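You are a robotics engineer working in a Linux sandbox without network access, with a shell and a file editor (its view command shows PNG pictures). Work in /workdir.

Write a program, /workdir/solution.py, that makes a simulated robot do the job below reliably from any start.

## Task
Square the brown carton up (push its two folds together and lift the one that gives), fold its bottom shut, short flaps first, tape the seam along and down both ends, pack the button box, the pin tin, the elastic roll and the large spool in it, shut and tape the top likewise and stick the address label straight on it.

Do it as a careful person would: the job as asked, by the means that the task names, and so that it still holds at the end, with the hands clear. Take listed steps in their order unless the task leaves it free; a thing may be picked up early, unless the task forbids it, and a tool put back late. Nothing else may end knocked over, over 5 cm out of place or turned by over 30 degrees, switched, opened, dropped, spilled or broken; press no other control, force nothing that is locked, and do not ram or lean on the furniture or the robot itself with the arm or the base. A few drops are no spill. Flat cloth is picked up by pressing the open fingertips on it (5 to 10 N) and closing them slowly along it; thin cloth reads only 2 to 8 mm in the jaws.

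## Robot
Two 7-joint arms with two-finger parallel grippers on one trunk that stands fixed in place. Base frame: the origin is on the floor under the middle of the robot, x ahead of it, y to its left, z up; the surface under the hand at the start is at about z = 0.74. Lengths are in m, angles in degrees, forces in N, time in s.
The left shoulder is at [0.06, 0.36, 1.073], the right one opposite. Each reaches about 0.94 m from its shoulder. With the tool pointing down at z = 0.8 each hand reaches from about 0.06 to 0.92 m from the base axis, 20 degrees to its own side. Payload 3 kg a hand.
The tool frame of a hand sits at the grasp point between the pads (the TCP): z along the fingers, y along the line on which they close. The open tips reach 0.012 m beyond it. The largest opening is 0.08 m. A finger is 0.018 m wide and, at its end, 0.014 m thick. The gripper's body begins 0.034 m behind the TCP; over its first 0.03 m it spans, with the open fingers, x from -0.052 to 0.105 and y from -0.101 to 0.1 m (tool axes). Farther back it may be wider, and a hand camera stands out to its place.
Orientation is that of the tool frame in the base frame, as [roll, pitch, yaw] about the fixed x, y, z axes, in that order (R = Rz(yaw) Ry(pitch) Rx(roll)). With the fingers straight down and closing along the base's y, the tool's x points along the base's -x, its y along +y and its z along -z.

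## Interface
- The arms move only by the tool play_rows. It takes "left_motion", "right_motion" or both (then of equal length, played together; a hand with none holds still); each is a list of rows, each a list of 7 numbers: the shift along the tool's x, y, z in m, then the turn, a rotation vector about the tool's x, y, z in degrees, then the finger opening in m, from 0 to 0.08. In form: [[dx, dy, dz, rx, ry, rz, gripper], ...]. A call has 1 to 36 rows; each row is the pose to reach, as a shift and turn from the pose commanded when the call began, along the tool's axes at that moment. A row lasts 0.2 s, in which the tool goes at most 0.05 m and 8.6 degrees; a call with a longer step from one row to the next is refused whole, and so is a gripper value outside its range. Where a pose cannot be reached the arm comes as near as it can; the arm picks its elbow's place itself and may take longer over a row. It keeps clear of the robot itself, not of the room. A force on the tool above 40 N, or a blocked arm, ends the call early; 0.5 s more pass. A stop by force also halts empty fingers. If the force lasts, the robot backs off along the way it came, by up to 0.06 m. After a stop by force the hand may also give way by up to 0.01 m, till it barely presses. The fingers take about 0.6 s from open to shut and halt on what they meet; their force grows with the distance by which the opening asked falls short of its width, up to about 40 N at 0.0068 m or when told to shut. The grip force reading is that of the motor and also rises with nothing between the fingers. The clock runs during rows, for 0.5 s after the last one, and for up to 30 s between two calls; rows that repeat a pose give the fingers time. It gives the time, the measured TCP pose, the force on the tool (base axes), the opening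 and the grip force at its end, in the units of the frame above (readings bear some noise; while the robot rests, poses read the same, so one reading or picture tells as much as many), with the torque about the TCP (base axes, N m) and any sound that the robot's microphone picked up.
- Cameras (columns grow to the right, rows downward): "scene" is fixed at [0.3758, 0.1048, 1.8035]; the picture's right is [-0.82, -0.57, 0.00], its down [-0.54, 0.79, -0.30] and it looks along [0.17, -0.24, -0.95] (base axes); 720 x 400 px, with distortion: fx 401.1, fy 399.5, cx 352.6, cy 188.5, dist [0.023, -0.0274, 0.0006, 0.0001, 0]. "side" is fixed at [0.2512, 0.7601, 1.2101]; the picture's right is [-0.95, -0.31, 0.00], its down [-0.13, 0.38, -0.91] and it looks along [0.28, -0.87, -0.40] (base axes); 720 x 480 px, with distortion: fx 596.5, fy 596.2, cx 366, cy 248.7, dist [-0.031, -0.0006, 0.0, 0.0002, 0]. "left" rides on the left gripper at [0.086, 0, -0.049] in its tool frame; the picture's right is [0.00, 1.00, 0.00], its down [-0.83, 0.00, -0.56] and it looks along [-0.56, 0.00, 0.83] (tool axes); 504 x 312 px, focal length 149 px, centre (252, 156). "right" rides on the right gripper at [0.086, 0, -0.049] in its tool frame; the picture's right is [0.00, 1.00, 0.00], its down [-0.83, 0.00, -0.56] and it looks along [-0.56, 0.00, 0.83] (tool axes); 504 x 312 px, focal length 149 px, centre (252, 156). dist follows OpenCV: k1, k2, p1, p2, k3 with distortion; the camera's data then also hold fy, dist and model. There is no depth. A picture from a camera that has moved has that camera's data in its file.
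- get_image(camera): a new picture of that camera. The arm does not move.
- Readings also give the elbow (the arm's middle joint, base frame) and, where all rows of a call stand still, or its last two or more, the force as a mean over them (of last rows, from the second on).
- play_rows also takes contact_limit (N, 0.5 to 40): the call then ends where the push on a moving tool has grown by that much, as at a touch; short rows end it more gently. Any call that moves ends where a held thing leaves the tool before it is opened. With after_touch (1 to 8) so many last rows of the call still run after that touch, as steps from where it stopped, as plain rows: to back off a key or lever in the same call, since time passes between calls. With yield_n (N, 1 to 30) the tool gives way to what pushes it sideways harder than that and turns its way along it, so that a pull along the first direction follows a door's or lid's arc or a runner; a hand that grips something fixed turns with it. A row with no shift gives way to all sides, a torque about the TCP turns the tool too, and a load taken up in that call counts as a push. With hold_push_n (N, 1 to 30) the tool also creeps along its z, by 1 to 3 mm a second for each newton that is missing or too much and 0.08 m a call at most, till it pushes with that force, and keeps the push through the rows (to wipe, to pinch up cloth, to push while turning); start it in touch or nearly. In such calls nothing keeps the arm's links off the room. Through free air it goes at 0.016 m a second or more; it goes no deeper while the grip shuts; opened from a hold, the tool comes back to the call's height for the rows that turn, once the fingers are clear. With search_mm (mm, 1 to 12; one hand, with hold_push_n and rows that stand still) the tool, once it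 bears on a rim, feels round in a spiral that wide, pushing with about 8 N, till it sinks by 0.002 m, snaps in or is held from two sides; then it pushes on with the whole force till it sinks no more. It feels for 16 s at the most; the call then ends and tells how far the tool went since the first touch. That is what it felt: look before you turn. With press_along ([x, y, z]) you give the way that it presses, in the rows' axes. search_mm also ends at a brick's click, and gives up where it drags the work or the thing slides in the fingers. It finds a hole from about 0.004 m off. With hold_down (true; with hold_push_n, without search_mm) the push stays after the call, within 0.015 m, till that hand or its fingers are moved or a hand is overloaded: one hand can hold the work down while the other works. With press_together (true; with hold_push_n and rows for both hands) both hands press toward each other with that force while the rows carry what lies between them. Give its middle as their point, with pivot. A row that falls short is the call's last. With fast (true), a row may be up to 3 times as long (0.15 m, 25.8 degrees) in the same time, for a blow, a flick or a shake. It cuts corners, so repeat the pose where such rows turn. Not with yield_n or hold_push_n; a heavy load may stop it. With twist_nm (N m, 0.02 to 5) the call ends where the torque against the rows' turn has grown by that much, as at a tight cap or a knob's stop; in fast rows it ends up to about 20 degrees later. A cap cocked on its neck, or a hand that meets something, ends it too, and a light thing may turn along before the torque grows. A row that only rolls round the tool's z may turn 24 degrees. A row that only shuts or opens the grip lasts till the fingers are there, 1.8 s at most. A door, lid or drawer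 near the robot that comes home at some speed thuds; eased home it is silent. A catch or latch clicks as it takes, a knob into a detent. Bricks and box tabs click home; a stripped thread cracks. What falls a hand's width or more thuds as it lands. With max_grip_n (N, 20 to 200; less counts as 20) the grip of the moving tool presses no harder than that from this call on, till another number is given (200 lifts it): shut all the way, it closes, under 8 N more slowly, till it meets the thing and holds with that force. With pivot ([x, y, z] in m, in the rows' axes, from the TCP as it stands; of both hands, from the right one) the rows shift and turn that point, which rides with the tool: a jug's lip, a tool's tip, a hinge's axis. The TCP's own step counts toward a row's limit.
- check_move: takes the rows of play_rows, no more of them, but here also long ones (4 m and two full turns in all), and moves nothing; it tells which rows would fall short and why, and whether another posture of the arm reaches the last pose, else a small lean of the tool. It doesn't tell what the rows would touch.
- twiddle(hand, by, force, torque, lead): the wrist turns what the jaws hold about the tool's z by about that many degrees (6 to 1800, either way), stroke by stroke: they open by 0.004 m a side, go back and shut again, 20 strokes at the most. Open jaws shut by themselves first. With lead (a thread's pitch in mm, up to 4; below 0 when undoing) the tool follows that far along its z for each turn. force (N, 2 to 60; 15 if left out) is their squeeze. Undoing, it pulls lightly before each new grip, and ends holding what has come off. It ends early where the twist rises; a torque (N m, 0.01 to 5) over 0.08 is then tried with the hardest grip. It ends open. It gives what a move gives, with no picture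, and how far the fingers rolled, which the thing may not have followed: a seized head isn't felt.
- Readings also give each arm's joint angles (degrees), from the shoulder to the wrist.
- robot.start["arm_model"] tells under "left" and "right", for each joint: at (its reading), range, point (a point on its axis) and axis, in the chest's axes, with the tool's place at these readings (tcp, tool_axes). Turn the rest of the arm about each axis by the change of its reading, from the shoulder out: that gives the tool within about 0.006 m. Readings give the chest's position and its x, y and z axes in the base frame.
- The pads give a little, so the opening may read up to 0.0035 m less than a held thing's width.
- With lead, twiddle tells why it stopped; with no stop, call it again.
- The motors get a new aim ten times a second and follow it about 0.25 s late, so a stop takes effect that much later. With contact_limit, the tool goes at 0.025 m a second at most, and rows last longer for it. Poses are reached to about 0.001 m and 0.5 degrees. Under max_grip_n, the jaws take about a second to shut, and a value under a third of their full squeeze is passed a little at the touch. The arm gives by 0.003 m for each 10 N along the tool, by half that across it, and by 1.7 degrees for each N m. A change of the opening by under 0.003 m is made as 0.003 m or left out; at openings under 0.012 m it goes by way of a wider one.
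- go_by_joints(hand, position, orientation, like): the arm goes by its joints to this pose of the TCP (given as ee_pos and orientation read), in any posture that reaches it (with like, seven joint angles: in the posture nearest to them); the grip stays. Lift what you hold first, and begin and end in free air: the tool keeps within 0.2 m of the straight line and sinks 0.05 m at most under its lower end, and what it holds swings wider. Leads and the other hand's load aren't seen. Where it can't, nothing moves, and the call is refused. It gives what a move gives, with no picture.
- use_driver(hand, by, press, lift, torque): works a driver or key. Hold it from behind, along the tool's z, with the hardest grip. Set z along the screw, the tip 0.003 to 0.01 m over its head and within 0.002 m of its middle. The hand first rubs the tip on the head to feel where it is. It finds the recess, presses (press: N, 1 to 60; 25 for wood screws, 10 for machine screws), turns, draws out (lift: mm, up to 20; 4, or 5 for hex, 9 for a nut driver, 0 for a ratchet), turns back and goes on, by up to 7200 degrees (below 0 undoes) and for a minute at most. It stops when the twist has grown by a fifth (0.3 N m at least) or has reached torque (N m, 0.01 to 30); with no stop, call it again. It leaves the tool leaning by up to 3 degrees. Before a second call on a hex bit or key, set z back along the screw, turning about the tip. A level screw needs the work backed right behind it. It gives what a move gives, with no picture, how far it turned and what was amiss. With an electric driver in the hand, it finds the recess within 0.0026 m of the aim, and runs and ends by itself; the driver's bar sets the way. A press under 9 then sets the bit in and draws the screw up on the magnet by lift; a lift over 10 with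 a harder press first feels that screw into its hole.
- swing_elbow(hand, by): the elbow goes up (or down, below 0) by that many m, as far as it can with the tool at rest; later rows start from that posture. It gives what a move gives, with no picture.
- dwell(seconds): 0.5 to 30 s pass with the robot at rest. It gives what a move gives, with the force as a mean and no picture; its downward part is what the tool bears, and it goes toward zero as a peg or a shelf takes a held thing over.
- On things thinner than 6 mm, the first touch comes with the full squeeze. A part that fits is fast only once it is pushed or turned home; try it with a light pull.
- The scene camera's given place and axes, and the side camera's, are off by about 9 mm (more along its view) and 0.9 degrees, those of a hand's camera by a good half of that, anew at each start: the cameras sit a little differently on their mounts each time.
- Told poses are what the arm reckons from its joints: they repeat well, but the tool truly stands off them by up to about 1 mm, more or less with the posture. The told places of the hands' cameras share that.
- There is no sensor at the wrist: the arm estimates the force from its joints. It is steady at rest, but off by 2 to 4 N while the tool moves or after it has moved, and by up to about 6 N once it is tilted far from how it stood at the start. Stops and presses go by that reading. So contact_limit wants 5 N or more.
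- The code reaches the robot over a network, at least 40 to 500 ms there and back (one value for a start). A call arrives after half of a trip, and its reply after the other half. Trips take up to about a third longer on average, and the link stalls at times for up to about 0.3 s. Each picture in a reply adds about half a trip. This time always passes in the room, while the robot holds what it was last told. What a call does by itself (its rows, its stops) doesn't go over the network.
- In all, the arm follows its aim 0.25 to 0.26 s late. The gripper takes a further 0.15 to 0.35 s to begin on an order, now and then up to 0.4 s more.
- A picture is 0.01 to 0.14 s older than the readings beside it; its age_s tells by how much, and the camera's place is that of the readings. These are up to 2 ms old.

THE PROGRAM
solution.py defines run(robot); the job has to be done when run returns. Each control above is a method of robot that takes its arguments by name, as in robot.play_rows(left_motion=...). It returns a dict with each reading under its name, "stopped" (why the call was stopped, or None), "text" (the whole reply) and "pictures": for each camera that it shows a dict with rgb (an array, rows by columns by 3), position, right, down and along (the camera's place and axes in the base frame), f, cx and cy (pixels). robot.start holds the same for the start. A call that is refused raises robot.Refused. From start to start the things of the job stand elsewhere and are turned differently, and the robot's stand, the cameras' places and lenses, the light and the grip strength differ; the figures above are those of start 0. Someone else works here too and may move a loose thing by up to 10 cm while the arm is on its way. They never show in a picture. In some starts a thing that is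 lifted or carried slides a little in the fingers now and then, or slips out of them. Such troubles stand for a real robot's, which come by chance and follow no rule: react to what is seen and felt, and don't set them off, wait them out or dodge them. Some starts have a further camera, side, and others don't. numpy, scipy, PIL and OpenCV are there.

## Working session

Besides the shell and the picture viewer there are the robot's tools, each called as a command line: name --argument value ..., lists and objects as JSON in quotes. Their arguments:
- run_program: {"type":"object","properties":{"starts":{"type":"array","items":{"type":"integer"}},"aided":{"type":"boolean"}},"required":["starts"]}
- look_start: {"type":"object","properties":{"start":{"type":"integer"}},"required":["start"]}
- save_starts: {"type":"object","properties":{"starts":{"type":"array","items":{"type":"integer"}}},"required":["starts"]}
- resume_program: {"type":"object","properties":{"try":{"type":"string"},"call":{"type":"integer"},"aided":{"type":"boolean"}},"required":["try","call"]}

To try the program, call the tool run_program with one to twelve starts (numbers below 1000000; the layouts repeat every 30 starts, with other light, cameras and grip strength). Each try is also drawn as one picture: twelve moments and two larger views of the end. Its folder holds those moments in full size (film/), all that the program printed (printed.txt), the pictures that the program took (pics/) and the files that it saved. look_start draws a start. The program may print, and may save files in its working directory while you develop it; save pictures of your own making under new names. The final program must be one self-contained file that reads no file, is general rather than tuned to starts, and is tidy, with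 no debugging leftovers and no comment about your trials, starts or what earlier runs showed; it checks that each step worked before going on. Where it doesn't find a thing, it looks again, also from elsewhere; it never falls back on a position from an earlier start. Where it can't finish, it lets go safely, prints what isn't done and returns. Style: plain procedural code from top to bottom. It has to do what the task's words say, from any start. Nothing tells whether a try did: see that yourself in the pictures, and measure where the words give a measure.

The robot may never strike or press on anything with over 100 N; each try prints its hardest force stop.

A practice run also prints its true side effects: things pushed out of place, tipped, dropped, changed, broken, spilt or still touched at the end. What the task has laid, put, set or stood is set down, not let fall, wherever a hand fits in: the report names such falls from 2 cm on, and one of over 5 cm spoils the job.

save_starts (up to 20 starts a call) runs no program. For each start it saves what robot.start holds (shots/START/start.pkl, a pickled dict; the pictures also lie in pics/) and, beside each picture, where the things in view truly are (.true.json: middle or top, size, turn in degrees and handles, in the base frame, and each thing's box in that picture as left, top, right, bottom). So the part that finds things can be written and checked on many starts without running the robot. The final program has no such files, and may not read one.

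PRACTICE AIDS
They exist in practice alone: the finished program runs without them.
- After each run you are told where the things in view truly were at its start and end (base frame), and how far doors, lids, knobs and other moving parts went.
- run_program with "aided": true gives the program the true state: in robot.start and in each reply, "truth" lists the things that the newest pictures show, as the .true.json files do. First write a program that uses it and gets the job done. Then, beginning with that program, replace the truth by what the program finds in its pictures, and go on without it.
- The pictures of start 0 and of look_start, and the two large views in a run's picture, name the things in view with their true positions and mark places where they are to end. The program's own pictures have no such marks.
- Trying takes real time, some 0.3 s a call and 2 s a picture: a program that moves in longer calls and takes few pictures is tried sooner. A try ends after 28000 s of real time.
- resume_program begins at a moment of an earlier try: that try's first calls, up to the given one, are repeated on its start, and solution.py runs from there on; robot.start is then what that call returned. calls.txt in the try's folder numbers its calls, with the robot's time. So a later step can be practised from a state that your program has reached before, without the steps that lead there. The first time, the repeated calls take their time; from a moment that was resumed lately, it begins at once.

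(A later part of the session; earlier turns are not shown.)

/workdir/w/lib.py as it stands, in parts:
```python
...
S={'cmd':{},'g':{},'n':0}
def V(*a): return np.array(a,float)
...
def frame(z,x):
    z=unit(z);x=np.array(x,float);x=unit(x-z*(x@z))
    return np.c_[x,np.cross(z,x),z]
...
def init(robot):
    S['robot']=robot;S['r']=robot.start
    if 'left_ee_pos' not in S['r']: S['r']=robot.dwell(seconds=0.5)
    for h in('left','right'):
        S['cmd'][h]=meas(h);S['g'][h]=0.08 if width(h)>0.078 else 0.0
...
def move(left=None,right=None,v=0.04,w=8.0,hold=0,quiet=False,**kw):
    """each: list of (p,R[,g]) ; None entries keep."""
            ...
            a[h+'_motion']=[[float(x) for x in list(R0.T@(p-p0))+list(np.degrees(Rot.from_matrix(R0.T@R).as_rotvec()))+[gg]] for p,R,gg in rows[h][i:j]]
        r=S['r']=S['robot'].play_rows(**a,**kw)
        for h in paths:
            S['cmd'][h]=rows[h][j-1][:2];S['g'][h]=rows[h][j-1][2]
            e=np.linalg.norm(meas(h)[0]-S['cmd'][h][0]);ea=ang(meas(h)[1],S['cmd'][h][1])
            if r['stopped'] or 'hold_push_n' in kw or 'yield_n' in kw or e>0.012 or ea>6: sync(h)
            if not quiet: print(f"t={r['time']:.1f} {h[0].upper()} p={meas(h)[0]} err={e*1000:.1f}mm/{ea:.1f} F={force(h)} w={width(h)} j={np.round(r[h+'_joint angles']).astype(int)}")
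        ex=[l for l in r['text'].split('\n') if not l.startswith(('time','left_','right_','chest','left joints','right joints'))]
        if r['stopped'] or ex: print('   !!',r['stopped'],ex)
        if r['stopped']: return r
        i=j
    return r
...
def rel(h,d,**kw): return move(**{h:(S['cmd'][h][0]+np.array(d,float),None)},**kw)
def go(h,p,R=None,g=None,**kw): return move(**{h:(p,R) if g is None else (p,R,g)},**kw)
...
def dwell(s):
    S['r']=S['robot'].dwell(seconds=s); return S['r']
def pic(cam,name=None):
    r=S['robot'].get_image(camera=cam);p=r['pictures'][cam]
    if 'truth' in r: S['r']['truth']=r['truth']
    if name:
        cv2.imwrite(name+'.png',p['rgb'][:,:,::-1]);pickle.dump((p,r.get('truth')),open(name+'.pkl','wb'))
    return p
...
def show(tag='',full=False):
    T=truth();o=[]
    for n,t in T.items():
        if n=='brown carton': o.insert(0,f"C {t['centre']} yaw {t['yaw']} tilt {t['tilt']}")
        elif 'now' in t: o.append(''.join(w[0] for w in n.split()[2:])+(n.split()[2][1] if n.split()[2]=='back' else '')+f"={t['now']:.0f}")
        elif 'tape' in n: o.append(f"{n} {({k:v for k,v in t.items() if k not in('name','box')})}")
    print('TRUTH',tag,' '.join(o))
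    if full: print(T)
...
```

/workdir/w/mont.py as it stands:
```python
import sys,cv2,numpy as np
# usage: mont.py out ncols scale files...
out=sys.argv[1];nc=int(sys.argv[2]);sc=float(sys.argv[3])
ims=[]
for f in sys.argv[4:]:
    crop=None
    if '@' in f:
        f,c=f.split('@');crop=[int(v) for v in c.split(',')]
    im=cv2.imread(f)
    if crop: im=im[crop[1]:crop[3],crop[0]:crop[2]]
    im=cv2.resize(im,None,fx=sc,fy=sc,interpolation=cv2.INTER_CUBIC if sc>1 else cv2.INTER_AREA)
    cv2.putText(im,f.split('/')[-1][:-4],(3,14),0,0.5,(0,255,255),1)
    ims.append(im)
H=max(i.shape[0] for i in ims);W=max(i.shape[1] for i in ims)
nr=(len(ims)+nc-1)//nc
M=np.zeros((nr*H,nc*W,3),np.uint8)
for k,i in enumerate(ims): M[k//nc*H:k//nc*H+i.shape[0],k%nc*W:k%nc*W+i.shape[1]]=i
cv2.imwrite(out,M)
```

run_program --starts '[0]' --aided true

```text
start 0: the program ran to its end; ended at 31 s after 22 calls; force stops 0; side effects: np carton left is still touched; picture: runs/008_start0/film.png
truly, at the start (base frame, m): brown carton middle [0.58, -0.15, 0.742], turned -90.0 degrees; button box middle [0.453, 0.183, 0.76], turned -11.0 degrees; brown carton inside top [0.535, -0.15, 0.813], turned -90.0 degrees; pin tin middle [0.554, 0.158, 0.758], turned -19.0 degrees; elastic roll middle [0.474, 0.268, 0.76], turned -14.0 degrees; large spool middle [0.575, 0.244, 0.776], turned -14.0 degrees; address label middle [0.719, 0.07, 0.815], turned -90.0 degrees; notions board middle [0.514, 0.213, 0.744], turned -14.0 degrees; grey cardigan middle [0.745, 0.309, 0.768], its own corners (two of the hem, then the upper outer ends) [[0.753, 0.383, 0.743], [0.815, 0.23, 0.743], [0.744, 0.255, 0.745], [0.688, 0.311, 0.742]], the middle of its top edge [0.802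, 0.337, 0.742], 16% lying open; brown carton back top flap middle [0.666, -0.29, 0.751], turned to 0.0 degrees (shut 90.0, open 0.0); brown carton back wall middle [0.58, -0.29, 0.751], turned to 178.0 degrees (shut 90.0, open 0.0); brown carton back bottom flap middle [0.494, -0.29, 0.751], turned to 0.0 degrees (shut 90.0, open 0.0); label feeder middle [0.745, 0.07, 0.777], turned -90.0 degrees; brown carton front top flap middle [0.666, -0.15, 0.742], turned to 0.0 degrees (shut 90.0, open 0.0); brown carton left top flap middle [0.662, -0.12, 0.748], turned to 0.0 degrees (shut 90.0, open 0.0); brown carton left wall middle [0.58, -0.12, 0.748], turned to 2.0 degrees (shut 90.0, open 0.0)
truly, at the end (base frame, m): brown carton middle [0.581, -0.145, 0.742], turned -90.0 degrees; button box middle [0.453, 0.183, 0.76], turned -11.0 degrees; brown carton inside top [0.536, -0.145, 0.813], turned -90.0 degrees; pin tin middle [0.554, 0.158, 0.758], turned -19.0 degrees; elastic roll middle [0.474, 0.268, 0.76], turned -14.0 degrees; large spool middle [0.575, 0.244, 0.776], turned -14.0 degrees; address label middle [0.719, 0.07, 0.815], turned -90.0 degrees; brown carton left wall middle [0.581, -0.115, 0.748], turned to 2.0 degrees (shut 90.0, open 0.0); brown carton left bottom flap middle [0.499, -0.115, 0.748], turned to 0.0 degrees (shut 90.0, open 0.0); brown carton left top flap middle [0.663, -0.115, 0.748], turned to 0.0 degrees (shut 90.0, open 0.0); brown carton back wall middle [0.58, -0.285, 0.751], turned to 178.0 degrees (shut 90.0, open 0.0); brown carton back bottom flap middle [0.494, -0.285, 0.751], turned to 0.0 degrees (shut 90.0, open 0.0); brown carton front bottom flap middle [0.495, -0.145, 0.742], turned to 0.0 degrees (shut 90.0, open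 0.0); brown carton front top flap middle [0.667, -0.146, 0.742], turned to 0.0 degrees (shut 90.0, open 0.0); brown carton back top flap middle [0.667, -0.285, 0.751], turned to 0.0 degrees (shut 90.0, open 0.0); red tape gun middle [0.61, -0.52, 0.769], turned 10.0 degrees
truly, parts that move: brown carton back top flap turns from 90 (shut) to 0 (open) degrees: 0 at the start, 0 to 0 on the way, 0 at the end; brown carton back wall turns from 90 (shut) to 0 (open) degrees: 178 at the start, 178 to 178 on the way, 178 at the end; brown carton back bottom flap turns from 90 (shut) to 0 (open) degrees: 0 at the start, 0 to 0 on the way, 0 at the end; brown carton front top flap turns from 90 (shut) to 0 (open) degrees: 0 at the start, 0 to 0 on the way, 0 at the end; brown carton left top flap turns from 90 (shut) to 0 (open) degrees: 0 at the start, 0 to 0 on the way, 0 at the end; brown carton left wall turns from 90 (shut) to 0 (open) degrees: 2 at the start, 2 to 2 on the way, 2 at the end; brown carton left bottom flap turns from 90 (shut) to 0 (open) degrees: 0 at the start, 0 to 0 on the way, 0 at the end; brown carton front bottom flap turns from 90 (shut) to 0 (open) degrees: 0 at the start, 0 to 0 on the way, 0 at the end
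61, -0.52, 0.769], 'size': [0.307, 0.125, 0.058], 'yaw': 10.0, 'tilt': 0, 'foot_top_z': [0.74, 0.798], 'handles': [[0.521, -0.553, 0.769]]} btfa=0
t=14.3 R p=[ 0.5601 -0.3863  0.8015] err=0.7mm/0.0 F=[ 1.3 -1.1  0.4] w=0.0 j=[  5  22  -7 136   7  22  82]
[-0.3, 1.9, 2.3] [1.28, -1.06, 0.35]
TRUTH a20 C [0.581, -0.145, 0.742] yaw -90.0 tilt 0 lw=2 lbf=0 ltf=0 bwa=178 bbfa=0 fbf=0 ftf=0 red tape gun {'centre': [0.61, -0.52, 0.769], 'size': [0.307, 0.125, 0.058], 'yaw': 10.0, 'tilt': 0, 'foot_top_z': [0.74, 0.798], 'handles': [[0.521, -0.553, 0.769]]} btfa=0
t=16.6 R p=[ 0.56   -0.3693  0.8343] err=0.9mm/0.0 F=[-1.3 -1.4 -0.5] w=0.0 j=[  7  17  -8 137   6  26  85]
[-0.5, 1.9, 2.0] [-1.38, -1.35, -0.56]
TRUTH a35 C [0.581, -0.145, 0.742] yaw -90.0 tilt 0 lw=2 lbf=0 ltf=0 bwa=178 bbfa=0 fbf=0 ftf=0 btfa=0 red tape gun {'centre': [0.61, -0.52, 0.769], 'size': [0.307, 0.125, 0.058], 'yaw': 10.0, 'tilt': 0, 'foot_top_z': [0.74, 0.798], 'handles': [[0.521, -0.553, 0.769]]}
t=18.8 R p=[ 0.5597 -0.3444  0.8607] err=0.5mm/0.0 F=[-0.6 -0.8  1. ] w=0.0 j=[ 10  13  -8 138   4  30  89]
[-0.4, 1.9, 2.1] [-0.53, -0.72, 0.87]
TRUTH a50 C [0.581, -0.145, 0.742] yaw -90.0 tilt 0 lw=2 lbf=0 ltf=0 bwa=178 fbf=0 ftf=0 bbfa=0 btfa=0
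t=21.0 R p=[ 0.5598 -0.3137  0.8806] err=0.6mm/0.0 F=[-0.7 -0.6 -0.3] w=0.0 j=[ 12  11  -7 137   3  32  93]
[-0.4, 1.7, 1.8] [-0.64, -0.6, -0.2]
TRUTH a65 C [0.581, -0.145, 0.742] yaw -90.0 tilt 0 lw=2 lbf=0 ltf=0 bwa=178 fbf=0 ftf=0 bbfa=0 btfa=0
t=23.2 R p=[ 0.5601 -0.3537  0.8527] err=0.8mm/0.0 F=[0.4 1.1 1.4] w=0.0 j=[  9  14  -8 137   4  28  88]
TRUTH b45 C [0.581, -0.145, 0.742] yaw -90.0 tilt 0 lw=2 lbf=0 ltf=0 bwa=178 fbf=0 ftf=0 bbfa=0 btfa=0 red tape gun {'centre': [0.61, -0.52, 0.769], 'size': [0.307, 0.125, 0.058], 'yaw': 10.0, 'tilt': 0, 'foot_top_z': [0.74, 0.798], 'handles': [[0.521, -0.553, 0.769]]}
t=25.4 R p=[ 0.5599 -0.3816  0.8129] err=0.6mm/0.0 F=[-1.2 -0.1  2.1] w=0.0 j=[  6  20  -8 137   7  23  82]
TRUTH b25 C [0.581, -0.145, 0.742] yaw -90.0 tilt 0 lw=2 lbf=0 ltf=0 bwa=178 bbfa=0 fbf=0 ftf=0 btfa=0 red tape gun {'centre': [0.61, -0.52, 0.769], 'size': [0.307, 0.125, 0.058], 'yaw': 10.0, 'tilt': 0, 'foot_top_z': [0.74, 0.798], 'handles': [[0.521, -0.553, 0.769]]}
TRUTH b25w C [0.581, -0.145, 0.742] yaw -90.0 tilt 0 lw=2 lbf=0 ltf=0 bwa=178 bbfa=0 fbf=0 ftf=0 btfa=0 red tape gun {'centre': [0.61, -0.52, 0.769], 'size': [0.307, 0.125, 0.058], 'yaw': 10.0, 'tilt': 0, 'foot_top_z': [0.74, 0.798], 'handles': [[0.521, -0.553, 0.769]]}
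```

```bash
cd /workdir; python3 - <<'E'
s=open('w/lib.py').read()
s=s.replace("""elif 'tape' in n: o.append(f"{n} {({k:v for k,v in t.items() if k not in('name','box')})}")""","""elif 'tape gun' in n:
            if S.get('showgun'): o.append(f"gun {t['centre']} yaw {t['yaw']} tilt {t['tilt']} h {t['handles'][0]}")
        elif 'tape' in n: o.append(f"{n} {({k:v for k,v in t.items() if k not in('name','box')})}")""")
s=s.replace("""print('   !!',r['stopped'],ex)""","""print('   !!',' | '.join(ex)[:260])""")
s=s.replace("""o.append(''.join(w[0] for w in n.split()[2:])+(n.split()[2][1] if n.split()[2]=='back' else '')+f"={t['now']:.0f}")""","""o.append({'wall':'W','bottom':'B','top':'T'}[n.split()[3]]+n.split()[2][0]+f"={t['now']:.0f}")""")
s=s.replace("print('TRUTH',tag,' '.join(o))","print('TRUTH',tag,' '.join(o[:1]+sorted(o[1:])))")
open('w/lib.py','w').write(s)
E
cd runs/008_start0; head -14 printed.txt | cut -c1-170; python3 ../../w/mont.py /workdir/w/a.png 2 2.0 s_touch.png@200,130,520,330 s_a10.png@200,130,520,330
```

```text
[[ 0.      1.      0.    ]
 [ 0.9272  0.     -0.3746]
 [-0.3746  0.     -0.9272]]
t=3.2 L p=[ 0.5799 -0.0252  0.8496] err=0.5mm/0.0 F=[-0.4  0.6  1.2] w=0.0 j=[  9  34  26 114  11  23 -70]
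t=3.2 R p=[ 0.5594 -0.4106  0.8504] err=0.9mm/0.2 F=[0.6 0.2 1.3] w=0.0 j=[  2  15  -8 137   4  28  81]
t=4.8 L p=[ 0.5805 -0.0307  0.757 ] err=0.9mm/0.1 F=[-0.4  0.   1.7] w=0.0 j=[ 12  47  24 110   9  16 -71]
t=4.8 R p=[ 0.5604 -0.4102  0.7535] err=0.4mm/0.3 F=[ 1.4 -0.1  0.8] w=0.0 j=[  0  30  -4 134   9  17  78]
t=6.0 L p=[ 0.5805 -0.0401  0.7569] err=0.5mm/0.2 F=[-0.6  2.   1.3] w=0.0 j=[ 13  47  23 109   9  16 -70]
[-0.7  2.   1.4] [ 1.7 -0.9  1.4]
t=9.9 R p=[ 0.5594 -0.3948  0.7534] err=9.8mm/0.2 F=[-1.3 -1.3  1.3] w=0.0 j=[  2  30  -5 134   9  16  79]
   !! stopped in row 11 (right hand): the force on the tool changed by as much as was asked; the commanded pose now lies on the row's line, as far along as the tool got [
TRUTH touch C [0.581, -0.145, 0.742] yaw -90.0 tilt 0 lw=2 lbf=0 bwa=178 ltf=0 bbfa=0 fbf=0 ftf=0 red tape gun {'centre': [0.61, -0.52, 0.769], 'size': [0.307, 0.125, 0.0
t=12.1 R p=[ 0.5598 -0.3923  0.7775] err=0.6mm/0.0 F=[ 0.1 -0.7  0.9] w=0.0 j=[  3  26  -6 135   8  19  80]
[-0.6, 1.7, 2.3] [0.15, -0.79, 0.89]
```

View /workdir/w/a.png

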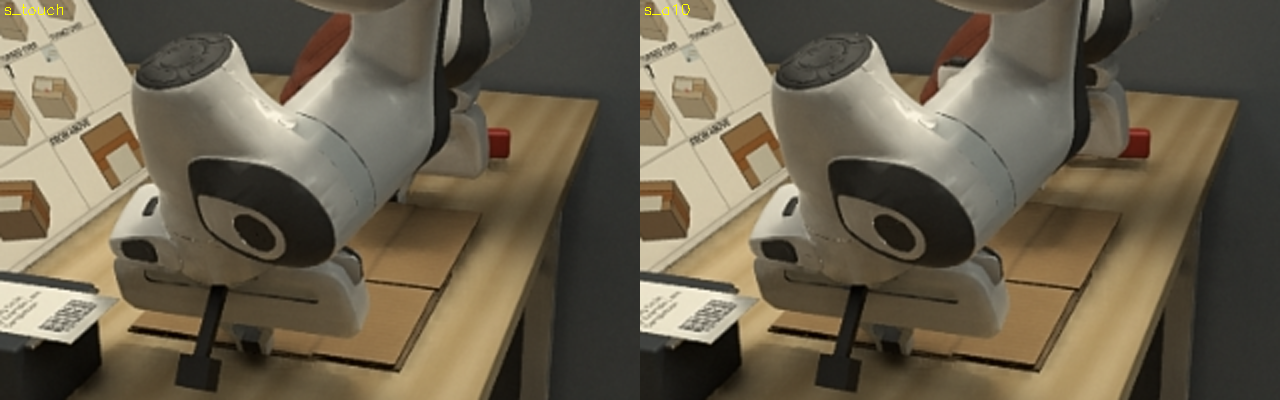

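```bash
cd /workdir; head -7 runs/008_start0/calls.txt; cat > solution.py <<'E'
import sys;sys.path.insert(0,'/workdir/w')
from lib import *
def look(tag):
    pic('scene','s_'+tag);show(tag)
def run(robot):
    init(robot)
    rel('right',0.003*Y,v=0.001,hold=2);print(S['r']['left_force'],S['r']['right_mean force'])
    p0=S['cmd']['right'][0]
    def arc(a): return p0+V(0,0.14*(1-np.cos(np.radians(a))),0.14*np.sin(np.radians(a)))
    l=0
    for a in (4,10,20,35,50,65,45,25):
        move(right=[(arc(b),None) for b in np.linspace(l,a,6)[1:]],hold=2);print(S['r']['left_force'],S['r']['right_mean force'])
        look('a%d'%a);l=a
    dwell(5);look('b25w')
E
```

```text
1 3.2 s play_rows
2 4.8 s play_rows
3 6.0 s play_rows
4 7.1 s dwell
5 9.9 s play_rows
6 10.0 s get_image
7 12.1 s play_rows
```

resume_program --try "008_start0" --call 5 --aided true

```text
start 0: the program crashed; ended at 24 s after 12 calls; force stops 1, the hardest at 44 N; side effects: none; picture: runs/009_start0/film.png
truly, at the start (base frame, m): brown carton middle [0.58, -0.15, 0.742], turned -90.0 degrees; button box middle [0.453, 0.183, 0.76], turned -11.0 degrees; brown carton inside top [0.535, -0.15, 0.813], turned -90.0 degrees; pin tin middle [0.554, 0.158, 0.758], turned -19.0 degrees; elastic roll middle [0.474, 0.268, 0.76], turned -14.0 degrees; large spool middle [0.575, 0.244, 0.776], turned -14.0 degrees; address label middle [0.719, 0.07, 0.815], turned -90.0 degrees; notions board middle [0.514, 0.213, 0.744], turned -14.0 degrees; grey cardigan middle [0.745, 0.309, 0.768], its own corners (two of the hem, then the upper outer ends) [[0.753, 0.383, 0.743], [0.815, 0.23, 0.743], [0.744, 0.255, 0.745], [0.688, 0.311, 0.742]], the middle of its top edge [0.802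, 0.337, 0.742], 16% lying open; brown carton back top flap middle [0.666, -0.29, 0.751], turned to 0.0 degrees (shut 90.0, open 0.0); brown carton back wall middle [0.58, -0.29, 0.751], turned to 178.0 degrees (shut 90.0, open 0.0); brown carton back bottom flap middle [0.494, -0.29, 0.751], turned to 0.0 degrees (shut 90.0, open 0.0); label feeder middle [0.745, 0.07, 0.777], turned -90.0 degrees; brown carton front top flap middle [0.666, -0.15, 0.742], turned to 0.0 degrees (shut 90.0, open 0.0); brown carton left top flap middle [0.662, -0.12, 0.748], turned to 0.0 degrees (shut 90.0, open 0.0); brown carton left wall middle [0.58, -0.12, 0.748], turned to 2.0 degrees (shut 90.0, open 0.0)
truly, at the end (base frame, m): brown carton middle [0.586, -0.108, 0.742], turned -91.0 degrees; button box middle [0.453, 0.183, 0.76], turned -11.0 degrees; brown carton inside top [0.541, -0.108, 0.814], turned -91.0 degrees; pin tin middle [0.554, 0.158, 0.758], turned -19.0 degrees; elastic roll middle [0.474, 0.268, 0.76], turned -14.0 degrees; large spool middle [0.575, 0.244, 0.776], turned -14.0 degrees; address label middle [0.719, 0.07, 0.815], turned -90.0 degrees; brown carton left wall middle [0.586, -0.078, 0.748], turned to 2.0 degrees (shut 90.0, open 0.0); brown carton left top flap middle [0.668, -0.079, 0.748], turned to 0.1 degrees (shut 90.0, open 0.0); brown carton left bottom flap middle [0.504, -0.077, 0.748], turned to 0.1 degrees (shut 90.0, open 0.0); brown carton front top flap middle [0.672, -0.109, 0.742], turned to -0.1 degrees (shut 90.0, open 0.0); brown carton front bottom flap middle [0.499, -0.107, 0.742], turned to 0.0 degrees (shut 90.0, open 0.0); brown carton back wall middle [0.584, -0.248, 0.751], turned to 178.0 degrees (shut 90.0, open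 0.0); brown carton back bottom flap middle [0.498, -0.247, 0.75], turned to 0.3 degrees (shut 90.0, open 0.0); label feeder middle [0.745, 0.07, 0.777], turned -90.0 degrees; brown carton back top flap middle [0.671, -0.249, 0.75], turned to 0.3 degrees (shut 90.0, open 0.0)
truly, parts that move: brown carton back top flap turns from 90 (shut) to 0 (open) degrees: 0 at the start, 0 to 0.3 on the way, 0.3 at the end; brown carton back wall turns from 90 (shut) to 0 (open) degrees: 178 at the start, 178 to 178 on the way, 178 at the end; brown carton back bottom flap turns from 90 (shut) to 0 (open) degrees: 0 at the start, 0 to 0.3 on the way, 0.3 at the end; brown carton front top flap turns from 90 (shut) to 0 (open) degrees: 0 at the start, -0.1 to 0 on the way, -0.1 at the end; brown carton left top flap turns from 90 (shut) to 0 (open) degrees: 0 at the start, 0 to 0.1 on the way, 0.1 at the end; brown carton left wall turns from 90 (shut) to 0 (open) degrees: 2 at the start, 2 to 2 on the way, 2 at the end; brown carton left bottom flap turns from 90 (shut) to 0 (open) degrees: 0 at the start, 0 to 0.1 on the way, 0.1 at the end; brown carton front bottom flap turns from 90 (shut) to 0 (open) degrees: 0 at the start, 0 to 0 on the way, 0 at the end
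t=11.5 R p=[ 0.56   -0.3929  0.7537] err=1.2mm/0.0 F=[ 0.3 -2.1  0.4] w=0.0 j=[  2  30  -5 134   9  16  80]
[0.0, 3.4, 2.4] [0.3, -1.99, 0.38]
t=13.5 R p=[ 0.5596 -0.3919  0.7637] err=0.6mm/0.0 F=[-0.4 -3.1 -0.3] w=0.0 j=[  3  28  -5 135   8  17  80]
[-0.2, 4.7, 2.8] [-0.83, -3.17, -0.14]
TRUTH a4 C [0.581, -0.143, 0.745] yaw -90.0 tilt 2 Bb=0 Bf=0 Bl=0 Tb=0 Tf=0 Tl=0 Wb=178 Wl=2
t=15.8 R p=[ 0.5603 -0.3903  0.7783] err=1.1mm/0.1 F=[ 0.8 -4.4 -0.3] w=0.0 j=[  4  26  -6 135   8  19  81]
[-0.2, 5.7, 3.2] [0.66, -4.9, -0.37]
TRUTH a10 C [0.581, -0.142, 0.749] yaw -90.0 tilt 4 Bb=0 Bf=0 Bl=0 Tb=0 Tf=0 Tl=0 Wb=178 Wl=2
t=18.0 R p=[ 0.5597 -0.3854  0.8018] err=2.1mm/0.2 F=[-0.1 -8.6  1.5] w=0.0 j=[  5  22  -7 136   7  22  82]
[0.0, 7.5, 3.8] [-0.14, -8.59, 1.47]
TRUTH a20 C [0.581, -0.14, 0.756] yaw -90.0 tilt 8 Bb=0 Bf=0 Bl=0 Tb=0 Tf=0 Tl=0 Wb=178 Wl=2
t=20.2 R p=[ 0.5601 -0.3719  0.8361] err=5.9mm/0.5 F=[ -0.8 -15.1   2.9] w=0.0 j=[  8  17  -8 137   5  26  85]
[-0.1, 12.2, 7.1] [-0.79, -14.32, 3.33]
TRUTH a35 C [0.582, -0.131, 0.766] yaw -90.0 tilt 14 Bb=0 Bf=0 Bl=0 Tb=0 Tf=0 Tl=0 Wb=178 Wl=2
t=22.4 R p=[ 0.5602 -0.3523  0.8646] err=11.2mm/0.9 F=[ -1.6 -27.9   8.4] w=0.0 j=[ 10  13  -8 138   3  30  89]
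[-0.2, 20.5, 11.5] [-1.61, -28.19, 8.74]
TRUTH a50 C [0.584, -0.119, 0.774] yaw -91.0 tilt 19 Bb=0 Bf=0 Bl=0 Tb=0 Tf=0 Tl=0 Wb=178 Wl=2
t=24.0 R p=[ 0.5615 -0.3405  0.8771] err=29.8mm/1.3 F=[1.  0.8 0.5] w=0.0 j=[ 11  11  -8 137   2  32  92]
   !! stops so far: 1, the hardest at 44 N | stopped in row 4 (right hand): the force on the tool passed its limit at 44 N (the readings are from after the stop); the commanded pose is now the measured one
Traceback (most recent call last):
  File "solution.py", line 12, in run
    move(right=[(arc(b),None) for b in np.linspace(l,a,6)[1:]],hold=2);print(S['r']['left_force'],S['r']['right_mean force'])
                                                                                                  ~~~~~~^^^^^^^^^^^^^^^^^^^^
KeyError: 'right_mean force'
```

```bash
cd /workdir; cat > solution.py <<'E'
import sys;sys.path.insert(0,'/workdir/w')
from lib import *
def run(robot):
    init(robot)
    Rr=frame(-Z,Y)
    Rl=frame(-Z,Y)
    move(left=(V(0.58,-0.025,0.85),Rl,0.0),right=(V(0.58,-0.41,0.85),Rr,0.0))
    move(left=(V(0.58,-0.03,0.76),Rl,0.0),right=(V(0.58,-0.41,0.76),Rr,0.0),v=0.02)
    go('left',V(0.58,-0.03,0.745),v=0.002,contact_limit=5)
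    go('right',V(0.58,-0.41,0.745),v=0.002,contact_limit=5)
    rel('left',V(0,0,0.0005));rel('right',V(0,0,0.0005))
    rel('left',V(0,-0.01,0),v=0.004)
    go('right',S['cmd']['right'][0]+0.025*Y,v=0.002,contact_limit=6)
    pic('scene');show()
    for k in range(8):
        r=rel('right',0.002*Y,v=0.001,hold=2);print(S['r']['left_force']);show()
        if r['stopped']:break
    pic('scene','s');show()
E
```

```text
(no output)
```

run_program --starts '[0]' --aided true

```text
start 0: the program ran to its end; ended at 26 s after 18 calls; force stops 0; side effects: np carton is still touched; np carton right is still touched; np carton back is still touched; np carton left is still touched; picture: runs/010_start0/film.png
truly, at the start (base frame, m): brown carton middle [0.58, -0.15, 0.742], turned -90.0 degrees; button box middle [0.453, 0.183, 0.76], turned -11.0 degrees; brown carton inside top [0.535, -0.15, 0.813], turned -90.0 degrees; pin tin middle [0.554, 0.158, 0.758], turned -19.0 degrees; elastic roll middle [0.474, 0.268, 0.76], turned -14.0 degrees; large spool middle [0.575, 0.244, 0.776], turned -14.0 degrees; address label middle [0.719, 0.07, 0.815], turned -90.0 degrees; notions board middle [0.514, 0.213, 0.744], turned -14.0 degrees; grey cardigan middle [0.745, 0.309, 0.768], its own corners (two of the hem, then the upper outer ends) [[0.753, 0.383, 0.743], [0.815, 0.23, 0.743], [0.744, 0.255, 0.745], [0.688, 0.311, 0.742]], the middle of its top edge [0.802, 0.337, 0.742], 16% lying open; brown carton back top flap middle [0.666, -0.29, 0.751], turned to 0.0 degrees (shut 90.0, open 0.0); brown carton back wall middle [0.58, -0.29, 0.751], turned to 178.0 degrees (shut 90.0, open 0.0); brown carton back bottom flap middle [0.494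, -0.29, 0.751], turned to 0.0 degrees (shut 90.0, open 0.0); label feeder middle [0.745, 0.07, 0.777], turned -90.0 degrees; brown carton front top flap middle [0.666, -0.15, 0.742], turned to 0.0 degrees (shut 90.0, open 0.0); brown carton left top flap middle [0.662, -0.12, 0.748], turned to 0.0 degrees (shut 90.0, open 0.0); brown carton left wall middle [0.58, -0.12, 0.748], turned to 2.0 degrees (shut 90.0, open 0.0)
truly, at the end (base frame, m): brown carton middle [0.581, -0.139, 0.742], turned -90.0 degrees; button box middle [0.453, 0.183, 0.76], turned -11.0 degrees; brown carton inside top [0.537, -0.139, 0.814], turned -90.0 degrees; pin tin middle [0.554, 0.158, 0.758], turned -19.0 degrees; elastic roll middle [0.474, 0.268, 0.76], turned -14.0 degrees; large spool middle [0.575, 0.244, 0.776], turned -14.0 degrees; address label middle [0.719, 0.07, 0.815], turned -90.0 degrees; brown carton left wall middle [0.581, -0.109, 0.748], turned to 2.0 degrees (shut 90.0, open 0.0); brown carton back wall middle [0.581, -0.279, 0.751], turned to 178.0 degrees (shut 90.0, open 0.0); brown carton left top flap middle [0.664, -0.109, 0.748], turned to 0.0 degrees (shut 90.0, open 0.0); brown carton left bottom flap middle [0.499, -0.108, 0.748], turned to 0.0 degrees (shut 90.0, open 0.0); red tape gun middle [0.61, -0.52, 0.769], turned 10.0 degrees; brown carton front top flap middle [0.668, -0.139, 0.742], turned to 0.0 degrees (shut 90.0, open 0.0); brown carton back bottom flap middle [0.494, -0.278, 0.751], turned to 0.0 degrees (shut 90.0, open 0.0); brown carton back top flap middle [0.667, -0.279, 0.751], turned to 0.0 degrees (shut 90.0, open 0.0); brown carton front bottom flap middle [0.495, -0.139, 0.742], turned to 0.0 degrees (shut 90.0, open 0.0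)
truly, parts that move: brown carton back top flap turns from 90 (shut) to 0 (open) degrees: 0 at the start, 0 to 0 on the way, 0 at the end; brown carton back wall turns from 90 (shut) to 0 (open) degrees: 178 at the start, 178 to 178 on the way, 178 at the end; brown carton back bottom flap turns from 90 (shut) to 0 (open) degrees: 0 at the start, 0 to 0 on the way, 0 at the end; brown carton front top flap turns from 90 (shut) to 0 (open) degrees: 0 at the start, 0 to 0 on the way, 0 at the end; brown carton left top flap turns from 90 (shut) to 0 (open) degrees: 0 at the start, 0 to 0 on the way, 0 at the end; brown carton left wall turns from 90 (shut) to 0 (open) degrees: 2 at the start, 2 to 2 on the way, 2 at the end; brown carton left bottom flap turns from 90 (shut) to 0 (open) degrees: 0 at the start, 0 to 0 on the way, 0 at the end; brown carton front bottom flap turns from 90 (shut) to 0 (open) degrees: 0 at the start, 0 to 0 on the way, 0 at the end
6  0.7521] err=0.5mm/0.1 F=[-0.6  0.9  1.1] w=0.0 j=[ 23  47  14 101 -18  35 -42]
t=10.3 R p=[ 0.5801 -0.4103  0.7522] err=0.5mm/0.0 F=[ 0.5 -0.1  0.3] w=0.0 j=[  1  32  -5 130   9  18  78]
t=11.5 L p=[ 0.58   -0.0396  0.7531] err=0.5mm/0.1 F=[-0.3  1.6  0.4] w=0.0 j=[ 24  48  14  99 -18  36 -41]
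t=14.2 R p=[ 0.5798 -0.3954  0.7526] err=10.1mm/0.0 F=[ 1.  -2.1 -0.1] w=0.0 j=[  3  32  -5 130   9  18  80]
   !! stopped in row 11 (right hand): the force on the tool changed by as much as was asked; the commanded pose now lies on the row's line, as far along as the tool got
TRUTH  C [0.58, -0.146, 0.742] yaw -90.0 tilt 0 Bb=0 Bf=0 Bl=0 Tb=0 Tf=0 Tl=0 Wb=178 Wl=2
t=15.8 R p=[ 0.5798 -0.3946  0.7528] err=1.2mm/0.0 F=[ 1.  -4.5  0. ] w=0.0 j=[  3  32  -6 130   9  18  80]
[-0.4, 2.7, 0.9]
TRUTH  C [0.58, -0.146, 0.742] yaw -90.0 tilt 0 Bb=0 Bf=0 Bl=0 Tb=0 Tf=0 Tl=0 Wb=178 Wl=2
t=17.3 R p=[ 0.5802 -0.3934  0.7528] err=2.0mm/0.1 F=[ 0.8 -6.6 -0.4] w=0.0 j=[  3  32  -6 130   9  18  80]
[-0.5, 5.3, 1.7]
TRUTH  C [0.58, -0.145, 0.742] yaw -90.0 tilt 0 Bb=0 Bf=0 Bl=0 Tb=0 Tf=0 Tl=0 Wb=178 Wl=2
t=18.7 R p=[ 0.5801 -0.3926  0.753 ] err=3.2mm/0.1 F=[ 0.3 -8.5  0. ] w=0.0 j=[  3  32  -6 130   9  18  80]
[-0.5, 6.7, 2.2]
TRUTH  C [0.58, -0.144, 0.742] yaw -90.0 tilt 0 Bb=0 Bf=0 Bl=0 Tb=0 Tf=0 Tl=0 Wb=178 Wl=2
t=20.1 R p=[ 0.5798 -0.3915  0.7528] err=4.1mm/0.3 F=[  0.6 -12.    0.7] w=0.0 j=[  4  32  -6 130   9  18  81]
[-0.7, 9.1, 3.0]
TRUTH  C [0.581, -0.143, 0.742] yaw -90.0 tilt 0 Bb=0 Bf=0 Bl=0 Tb=0 Tf=0 Tl=0 Wb=178 Wl=2
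t=21.5 R p=[ 0.5794 -0.3904  0.7531] err=5.0mm/0.4 F=[  0.1 -13.3   0.7] w=0.0 j=[  4  32  -6 130   9  18  81]
[-0.7, 11.1, 3.5]
TRUTH  C [0.581, -0.142, 0.742] yaw -90.0 tilt 0 Bb=0 Bf=0 Bl=0 Tb=0 Tf=0 Tl=0 Wb=178 Wl=2
t=23.0 R p=[ 0.5799 -0.3899  0.753 ] err=6.5mm/0.4 F=[ -0.1 -15.1   0.7] w=0.0 j=[  4  32  -6 130   9  18  81]
[-0.6, 12.6, 4.2]
TRUTH  C [0.581, -0.141, 0.742] yaw -90.0 tilt 0 Bb=0 Bf=0 Bl=0 Tb=0 Tf=0 Tl=0 Wb=178 Wl=2
t=24.4 R p=[ 0.5801 -0.3884  0.7531] err=7.0mm/0.5 F=[ -0.4 -16.5  -0.5] w=0.0 j=[  4  32  -6 130   9  18  81]
[-1.0, 15.1, 4.7]
TRUTH  C [0.581, -0.14, 0.742] yaw -90.0 tilt 0 Bb=0 Bf=0 Bl=0 Tb=0 Tf=0 Tl=0 Wb=178 Wl=2
t=25.8 R p=[ 0.5798 -0.3875  0.7531] err=8.1mm/0.6 F=[ -0.8 -18.2  -0.6] w=0.0 j=[  4  32  -6 130   9  18  82]
[-1.2, 16.5, 5.2]
TRUTH  C [0.581, -0.139, 0.742] yaw -90.0 tilt 0 Bb=0 Bf=0 Bl=0 Tb=0 Tf=0 Tl=0 Wb=178 Wl=2
TRUTH  C [0.581, -0.139, 0.742] yaw -90.0 tilt 0 Bb=0 Bf=0 Bl=0 Tb=0 Tf=0 Tl=0 Wb=178 Wl=2
```

```bash
cd /workdir; cat > solution.py <<'E'
import sys;sys.path.insert(0,'/workdir/w')
from lib import *
def run(robot):
    init(robot)
    for k in range(8):
        r=rel('right',0.003*Z if k<3 else V(0,0.001,0.006),v=0.002,hold=2);print(S['r']['left_force']);show()
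        if r['stopped']:break
    pic('scene','s');show()
E
```

```text
(no output)
```

resume_program --try "010_start0" --call 18 --aided true

```text
start 0: the program ran to its end; ended at 40 s after 9 calls; force stops 0; side effects: np carton right is still touched; np carton back is still touched; np carton left is still touched; picture: runs/011_start0/film.png
truly, at the start (base frame, m): brown carton middle [0.58, -0.15, 0.742], turned -90.0 degrees; button box middle [0.453, 0.183, 0.76], turned -11.0 degrees; brown carton inside top [0.535, -0.15, 0.813], turned -90.0 degrees; pin tin middle [0.554, 0.158, 0.758], turned -19.0 degrees; elastic roll middle [0.474, 0.268, 0.76], turned -14.0 degrees; large spool middle [0.575, 0.244, 0.776], turned -14.0 degrees; address label middle [0.719, 0.07, 0.815], turned -90.0 degrees; notions board middle [0.514, 0.213, 0.744], turned -14.0 degrees; grey cardigan middle [0.745, 0.309, 0.768], its own corners (two of the hem, then the upper outer ends) [[0.753, 0.383, 0.743], [0.815, 0.23, 0.743], [0.744, 0.255, 0.745], [0.688, 0.311, 0.742]], the middle of its top edge [0.802, 0.337, 0.742], 16% lying open; brown carton back top flap middle [0.666, -0.29, 0.751], turned to 0.0 degrees (shut 90.0, open 0.0); brown carton back wall middle [0.58, -0.29, 0.751], turned to 178.0 degrees (shut 90.0, open 0.0); brown carton back bottom flap middle [0.494, -0.29, 0.751], turned to 0.0 degrees (shut 90.0, open 0.0); label feeder middle [0.745, 0.07, 0.777], turned -90.0 degrees; brown carton front top flap middle [0.666, -0.15, 0.742], turned to 0.0 degrees (shut 90.0, open 0.0); brown carton left top flap middle [0.662, -0.12, 0.748], turned to 0.0 degrees (shut 90.0, open 0.0); brown carton left wall middle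 [0.58, -0.12, 0.748], turned to 2.0 degrees (shut 90.0, open 0.0)
truly, at the end (base frame, m): brown carton middle [0.581, -0.138, 0.742], turned -90.0 degrees; button box middle [0.453, 0.183, 0.76], turned -11.0 degrees; brown carton inside top [0.537, -0.138, 0.813], turned -90.0 degrees; pin tin middle [0.554, 0.158, 0.758], turned -19.0 degrees; elastic roll middle [0.474, 0.268, 0.76], turned -14.0 degrees; large spool middle [0.575, 0.244, 0.776], turned -14.0 degrees; address label middle [0.719, 0.07, 0.815], turned -90.0 degrees; brown carton left wall middle [0.581, -0.105, 0.765], turned to 15.9 degrees (shut 90.0, open 0.0); brown carton back wall middle [0.581, -0.273, 0.784], turned to 164.1 degrees (shut 90.0, open 0.0); brown carton left top flap middle [0.664, -0.106, 0.765], turned to 0.0 degrees (shut 90.0, open 0.0); brown carton left bottom flap middle [0.499, -0.105, 0.765], turned to 0.0 degrees (shut 90.0, open 0.0); brown carton front top flap middle [0.668, -0.139, 0.742], turned to 0.0 degrees (shut 90.0, open 0.0); brown carton back bottom flap middle [0.494, -0.272, 0.784], turned to 0.0 degrees (shut 90.0, open 0.0); brown carton back top flap middle [0.667, -0.273, 0.784], turned to 0.0 degrees (shut 90.0, open 0.0); brown carton front bottom flap middle [0.495, -0.138, 0.742], turned to 0.0 degrees (shut 90.0, open 0.0); red tape gun middle [0.61, -0.52, 0.769], turned 10.0 degrees
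truly, parts that move: brown carton back top flap turns from 90 (shut) to 0 (open) degrees: 0 at the start, 0 to 0 on the way, 0 at the end; brown carton back wall turns from 90 (shut) to 0 (open) degrees: 178 at the start, 164.1 to 178 on the way, 164.1 at the end; brown carton back bottom flap turns from 90 (shut) to 0 (open) degrees: 0 at the start, 0 to 0 on the way, 0 at the end; brown carton front top flap turns from 90 (shut) to 0 (open) degrees: 0 at the start, 0 to 0 on the way, 0 at the end; brown carton left top flap turns from 90 (shut) to 0 (open) degrees: 0 at the start, 0 to 0 on the way, 0 at the end; brown carton left wall turns from 90 (shut) to 0 (open) degrees: 2 at the start, 2 to 15.9 on the way, 15.9 at the end; brown carton left bottom flap turns from 90 (shut) to 0 (open) degrees: 0 at the start, 0 to 0 on the way, 0 at the end; brown carton front bottom flap turns from 90 (shut) to 0 (open) degrees: 0 at the start, 0 to 0 on the way, 0 at the end
t=27.4 R p=[ 0.5795 -0.387   0.7555] err=1.0mm/0.0 F=[  0.4 -20.6  -0.6] w=0.0 j=[  4  31  -6 131   9  18  82]
[-1.4, 17.4, 5.4]
TRUTH  C [0.581, -0.139, 0.742] yaw -90.0 tilt 0 Bb=0 Bf=0 Bl=0 Tb=0 Tf=0 Tl=0 Wb=178 Wl=2
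t=28.8 R p=[ 0.5801 -0.3872  0.7584] err=0.9mm/0.1 F=[  0.2 -17.9   0.1] w=0.0 j=[  5  31  -6 131   9  19  82]
[-0.5, 17.1, 4.2]
TRUTH  C [0.581, -0.139, 0.743] yaw -90.0 tilt 1 Bb=0 Bf=0 Bl=0 Tb=0 Tf=0 Tl=0 Wb=178 Wl=2
t=30.3 R p=[ 0.5796 -0.3871  0.7612] err=1.1mm/0.1 F=[  0.7 -15.8  -1.1] w=0.0 j=[  5  30  -6 131   9  19  82]
[-0.3, 17.1, 4.1]
TRUTH  C [0.581, -0.139, 0.744] yaw -90.0 tilt 1 Bb=0 Bf=0 Bl=0 Tb=0 Tf=0 Tl=0 Wb=178 Wl=2
t=32.1 R p=[ 0.5799 -0.3863  0.7682] err=0.4mm/0.1 F=[  2.2 -17.3  -0.3] w=0.0 j=[  5  29  -7 131   8  20  82]
[-0.3, 17.9, 4.0]
TRUTH  C [0.581, -0.138, 0.745] yaw -90.0 tilt 2 Bb=0 Bf=0 Bl=0 Tb=0 Tf=0 Tl=0 Wb=178 Wl=2
t=33.9 R p=[ 0.5801 -0.3851  0.7741] err=0.6mm/0.2 F=[ -0.3 -20.4   1.4] w=0.0 j=[  6  28  -7 132   8  20  82]
[-0.4, 18.6, 4.1]
TRUTH  C [0.581, -0.138, 0.742] yaw -90.0 tilt 0 Bb=0 Bf=0 Bl=0 Tb=0 Tf=0 Tl=0 Wb=172 Wl=8
t=35.7 R p=[ 0.58   -0.3842  0.7807] err=0.8mm/0.2 F=[  0.9 -18.3   3.3] w=0.0 j=[  6  27  -7 132   8  21  83]
[-0.5, 18.8, 4.2]
TRUTH  C [0.581, -0.138, 0.742] yaw -90.0 tilt 0 Bb=0 Bf=0 Bl=0 Tb=0 Tf=0 Tl=0 Wb=169 Wl=11
t=37.6 R p=[ 0.5802 -0.3829  0.7866] err=1.0mm/0.2 F=[ -1.  -19.9   2.3] w=0.0 j=[  6  27  -8 132   8  22  83]
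[-0.4, 19.3, 4.4]
TRUTH  C [0.581, -0.138, 0.742] yaw -90.0 tilt 0 Bb=0 Bf=0 Bl=0 Tb=0 Tf=0 Tl=0 Wb=167 Wl=13
t=39.4 R p=[ 0.5795 -0.3817  0.7931] err=1.5mm/0.1 F=[  0.4 -18.4   3.5] w=0.0 j=[  6  26  -8 132   7  22  83]
[-0.5, 18.4, 4.1]
TRUTH  C [0.581, -0.138, 0.742] yaw -90.0 tilt 0 Bb=0 Bf=0 Bl=0 Tb=0 Tf=0 Tl=0 Wb=164 Wl=16
TRUTH  C [0.581, -0.138, 0.742] yaw -90.0 tilt 0 Bb=0 Bf=0 Bl=0 Tb=0 Tf=0 Tl=0 Wb=164 Wl=16
```

```bash
cd /workdir; cat > solution.py <<'E'
import sys;sys.path.insert(0,'/workdir/w')
from lib import *
def run(robot):
    init(robot)
    for h in('left','right'): S['g'][h]=0.0
    S['cmd']['right']=(V(0.58,-0.374,0.793),S['cmd']['right'][1])
    def arc(a,pre=0): return V(0.58,-0.246-0.009-0.14*np.cos(np.radians(a))-0.0035*np.sin(np.radians(a))+pre,0.749+0.14*np.sin(np.radians(a))-0.004*a/30)
    def sweep(a,b,p0=0,p1=0):
        move(right=[(arc(a+(b-a)*s,p0+(p1-p0)*s),None) for s in np.linspace(0,1,int(abs(b-a)/3)+2)[1:]],hold=2);print(S['r']['left_force'],S['r']['left_ee_pos']);show(b)
    sweep(17,30,0.016,0.002)
    sweep(30,45,0.002,0)
    sweep(45,20,0,0)
    dwell(3);show()
    sweep(20,45,0,0)
    pic('scene','s');show()
E
```

```text
(no output)
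```

resume_program --try "011_start0" --call 9 --aided true

```text
start 0: the program ran to its end; ended at 28 s after 6 calls; force stops 0; side effects: none; picture: runs/012_start0/film.png
truly, at the start (base frame, m): brown carton middle [0.58, -0.15, 0.742], turned -90.0 degrees; button box middle [0.453, 0.183, 0.76], turned -11.0 degrees; brown carton inside top [0.535, -0.15, 0.813], turned -90.0 degrees; pin tin middle [0.554, 0.158, 0.758], turned -19.0 degrees; elastic roll middle [0.474, 0.268, 0.76], turned -14.0 degrees; large spool middle [0.575, 0.244, 0.776], turned -14.0 degrees; address label middle [0.719, 0.07, 0.815], turned -90.0 degrees; notions board middle [0.514, 0.213, 0.744], turned -14.0 degrees; grey cardigan middle [0.745, 0.309, 0.768], its own corners (two of the hem, then the upper outer ends) [[0.753, 0.383, 0.743], [0.815, 0.23, 0.743], [0.744, 0.255, 0.745], [0.688, 0.311, 0.742]], the middle of its top edge [0.802, 0.337, 0.742], 16% lying open; brown carton back top flap middle [0.666, -0.29, 0.751], turned to 0.0 degrees (shut 90.0, open 0.0); brown carton back wall middle [0.58, -0.29, 0.751], turned to 178.0 degrees (shut 90.0, open 0.0); brown carton back bottom flap middle [0.494, -0.29, 0.751], turned to 0.0 degrees (shut 90.0, open 0.0); label feeder middle [0.745, 0.07, 0.777], turned -90.0 degrees; brown carton front top flap middle [0.666, -0.15, 0.742], turned to 0.0 degrees (shut 90.0, open 0.0); brown carton left top flap middle [0.662, -0.12, 0.748], turned to 0.0 degrees (shut 90.0, open 0.0); brown carton left wall middle [0.58, -0.12, 0.748], turned to 2.0 degrees (shut 90.0, open 0.0)
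truly, at the end (base frame, m): brown carton middle [0.58, -0.147, 0.742], turned -90.0 degrees; button box middle [0.453, 0.183, 0.76], turned -11.0 degrees; brown carton inside top [0.535, -0.147, 0.813], turned -90.0 degrees; pin tin middle [0.554, 0.158, 0.758], turned -19.0 degrees; elastic roll middle [0.474, 0.268, 0.76], turned -14.0 degrees; large spool middle [0.575, 0.244, 0.776], turned -14.0 degrees; address label middle [0.719, 0.07, 0.815], turned -90.0 degrees; brown carton left wall middle [0.58, -0.117, 0.748], turned to 2.0 degrees (shut 90.0, open 0.0); brown carton left top flap middle [0.662, -0.117, 0.748], turned to 0.0 degrees (shut 90.0, open 0.0); brown carton left bottom flap middle [0.497, -0.117, 0.748], turned to 0.0 degrees (shut 90.0, open 0.0); brown carton back wall middle [0.58, -0.287, 0.751], turned to 178.0 degrees (shut 90.0, open 0.0); brown carton front top flap middle [0.666, -0.147, 0.742], turned to 0.0 degrees (shut 90.0, open 0.0); brown carton front bottom flap middle [0.494, -0.147, 0.742], turned to 0.0 degrees (shut 90.0, open 0.0); brown carton back bottom flap middle [0.494, -0.287, 0.751], turned to 0.0 degrees (shut 90.0, open 0.0); brown carton back top flap middle [0.666, -0.287, 0.751], turned to 0.0 degrees (shut 90.0, open 0.0); red tape gun middle [0.61, -0.52, 0.769], turned 10.0 degrees
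truly, parts that move: brown carton back top flap turns from 90 (shut) to 0 (open) degrees: 0 at the start, 0 to 0 on the way, 0 at the end; brown carton back wall turns from 90 (shut) to 0 (open) degrees: 178 at the start, 178 to 178 on the way, 178 at the end; brown carton back bottom flap turns from 90 (shut) to 0 (open) degrees: 0 at the start, 0 to 0 on the way, 0 at the end; brown carton front top flap turns from 90 (shut) to 0 (open) degrees: 0 at the start, 0 to 0 on the way, 0 at the end; brown carton left top flap turns from 90 (shut) to 0 (open) degrees: 0 at the start, 0 to 0 on the way, 0 at the end; brown carton left wall turns from 90 (shut) to 0 (open) degrees: 2 at the start, 2 to 2 on the way, 2 at the end; brown carton left bottom flap turns from 90 (shut) to 0 (open) degrees: 0 at the start, 0 to 0 on the way, 0 at the end; brown carton front bottom flap turns from 90 (shut) to 0 (open) degrees: 0 at the start, 0 to 0 on the way, 0 at the end
t=16.4 R p=[ 0.5801 -0.3976  0.7745] err=45.9mm/0.0 F=[-1.7 -0.9 -0.5] w=0.0 j=[  3  28  -6 131   8  21  80]
[-0.4, 0.6, 0.9] [0.5806, -0.0377, 0.7533]
TRUTH 30 C [0.58, -0.147, 0.742] yaw -90.0 tilt 0 Bb=0 Bf=0 Bl=0 Tb=0 Tf=0 Tl=0 Wb=178 Wl=2
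t=18.9 R p=[ 0.5797 -0.3561  0.8423] err=0.6mm/0.0 F=[-0.6 -0.8  0.5] w=0.0 j=[  9  18  -8 134   5  28  87]
[-0.3, 0.4, 0.6] [0.5806, -0.0377, 0.7533]
TRUTH 45 C [0.58, -0.147, 0.742] yaw -90.0 tilt 0 Bb=0 Bf=0 Bl=0 Tb=0 Tf=0 Tl=0 Wb=178 Wl=2
t=21.7 R p=[ 0.58   -0.3877  0.7939] err=0.3mm/0.0 F=[-0.5  1.5  1.2] w=0.0 j=[  5  25  -7 132   8  23  81]
[-0.4, 0.5, 0.7] [0.5807, -0.0377, 0.7533]
TRUTH 20 C [0.58, -0.147, 0.742] yaw -90.0 tilt 0 Bb=0 Bf=0 Bl=0 Tb=0 Tf=0 Tl=0 Wb=178 Wl=2
TRUTH  C [0.58, -0.147, 0.742] yaw -90.0 tilt 0 Bb=0 Bf=0 Bl=0 Tb=0 Tf=0 Tl=0 Wb=178 Wl=2
t=28.1 R p=[ 0.5795 -0.3563  0.8424] err=0.7mm/0.0 F=[ 0.3 -0.4 -0.3] w=0.0 j=[ 10  18  -9 134   6  28  87]
[-0.4, 0.5, 0.8] [0.5806, -0.0377, 0.7533]
TRUTH 45 C [0.58, -0.147, 0.742] yaw -90.0 tilt 0 Bb=0 Bf=0 Bl=0 Tb=0 Tf=0 Tl=0 Wb=178 Wl=2
TRUTH  C [0.58, -0.147, 0.742] yaw -90.0 tilt 0 Bb=0 Bf=0 Bl=0 Tb=0 Tf=0 Tl=0 Wb=178 Wl=2
```

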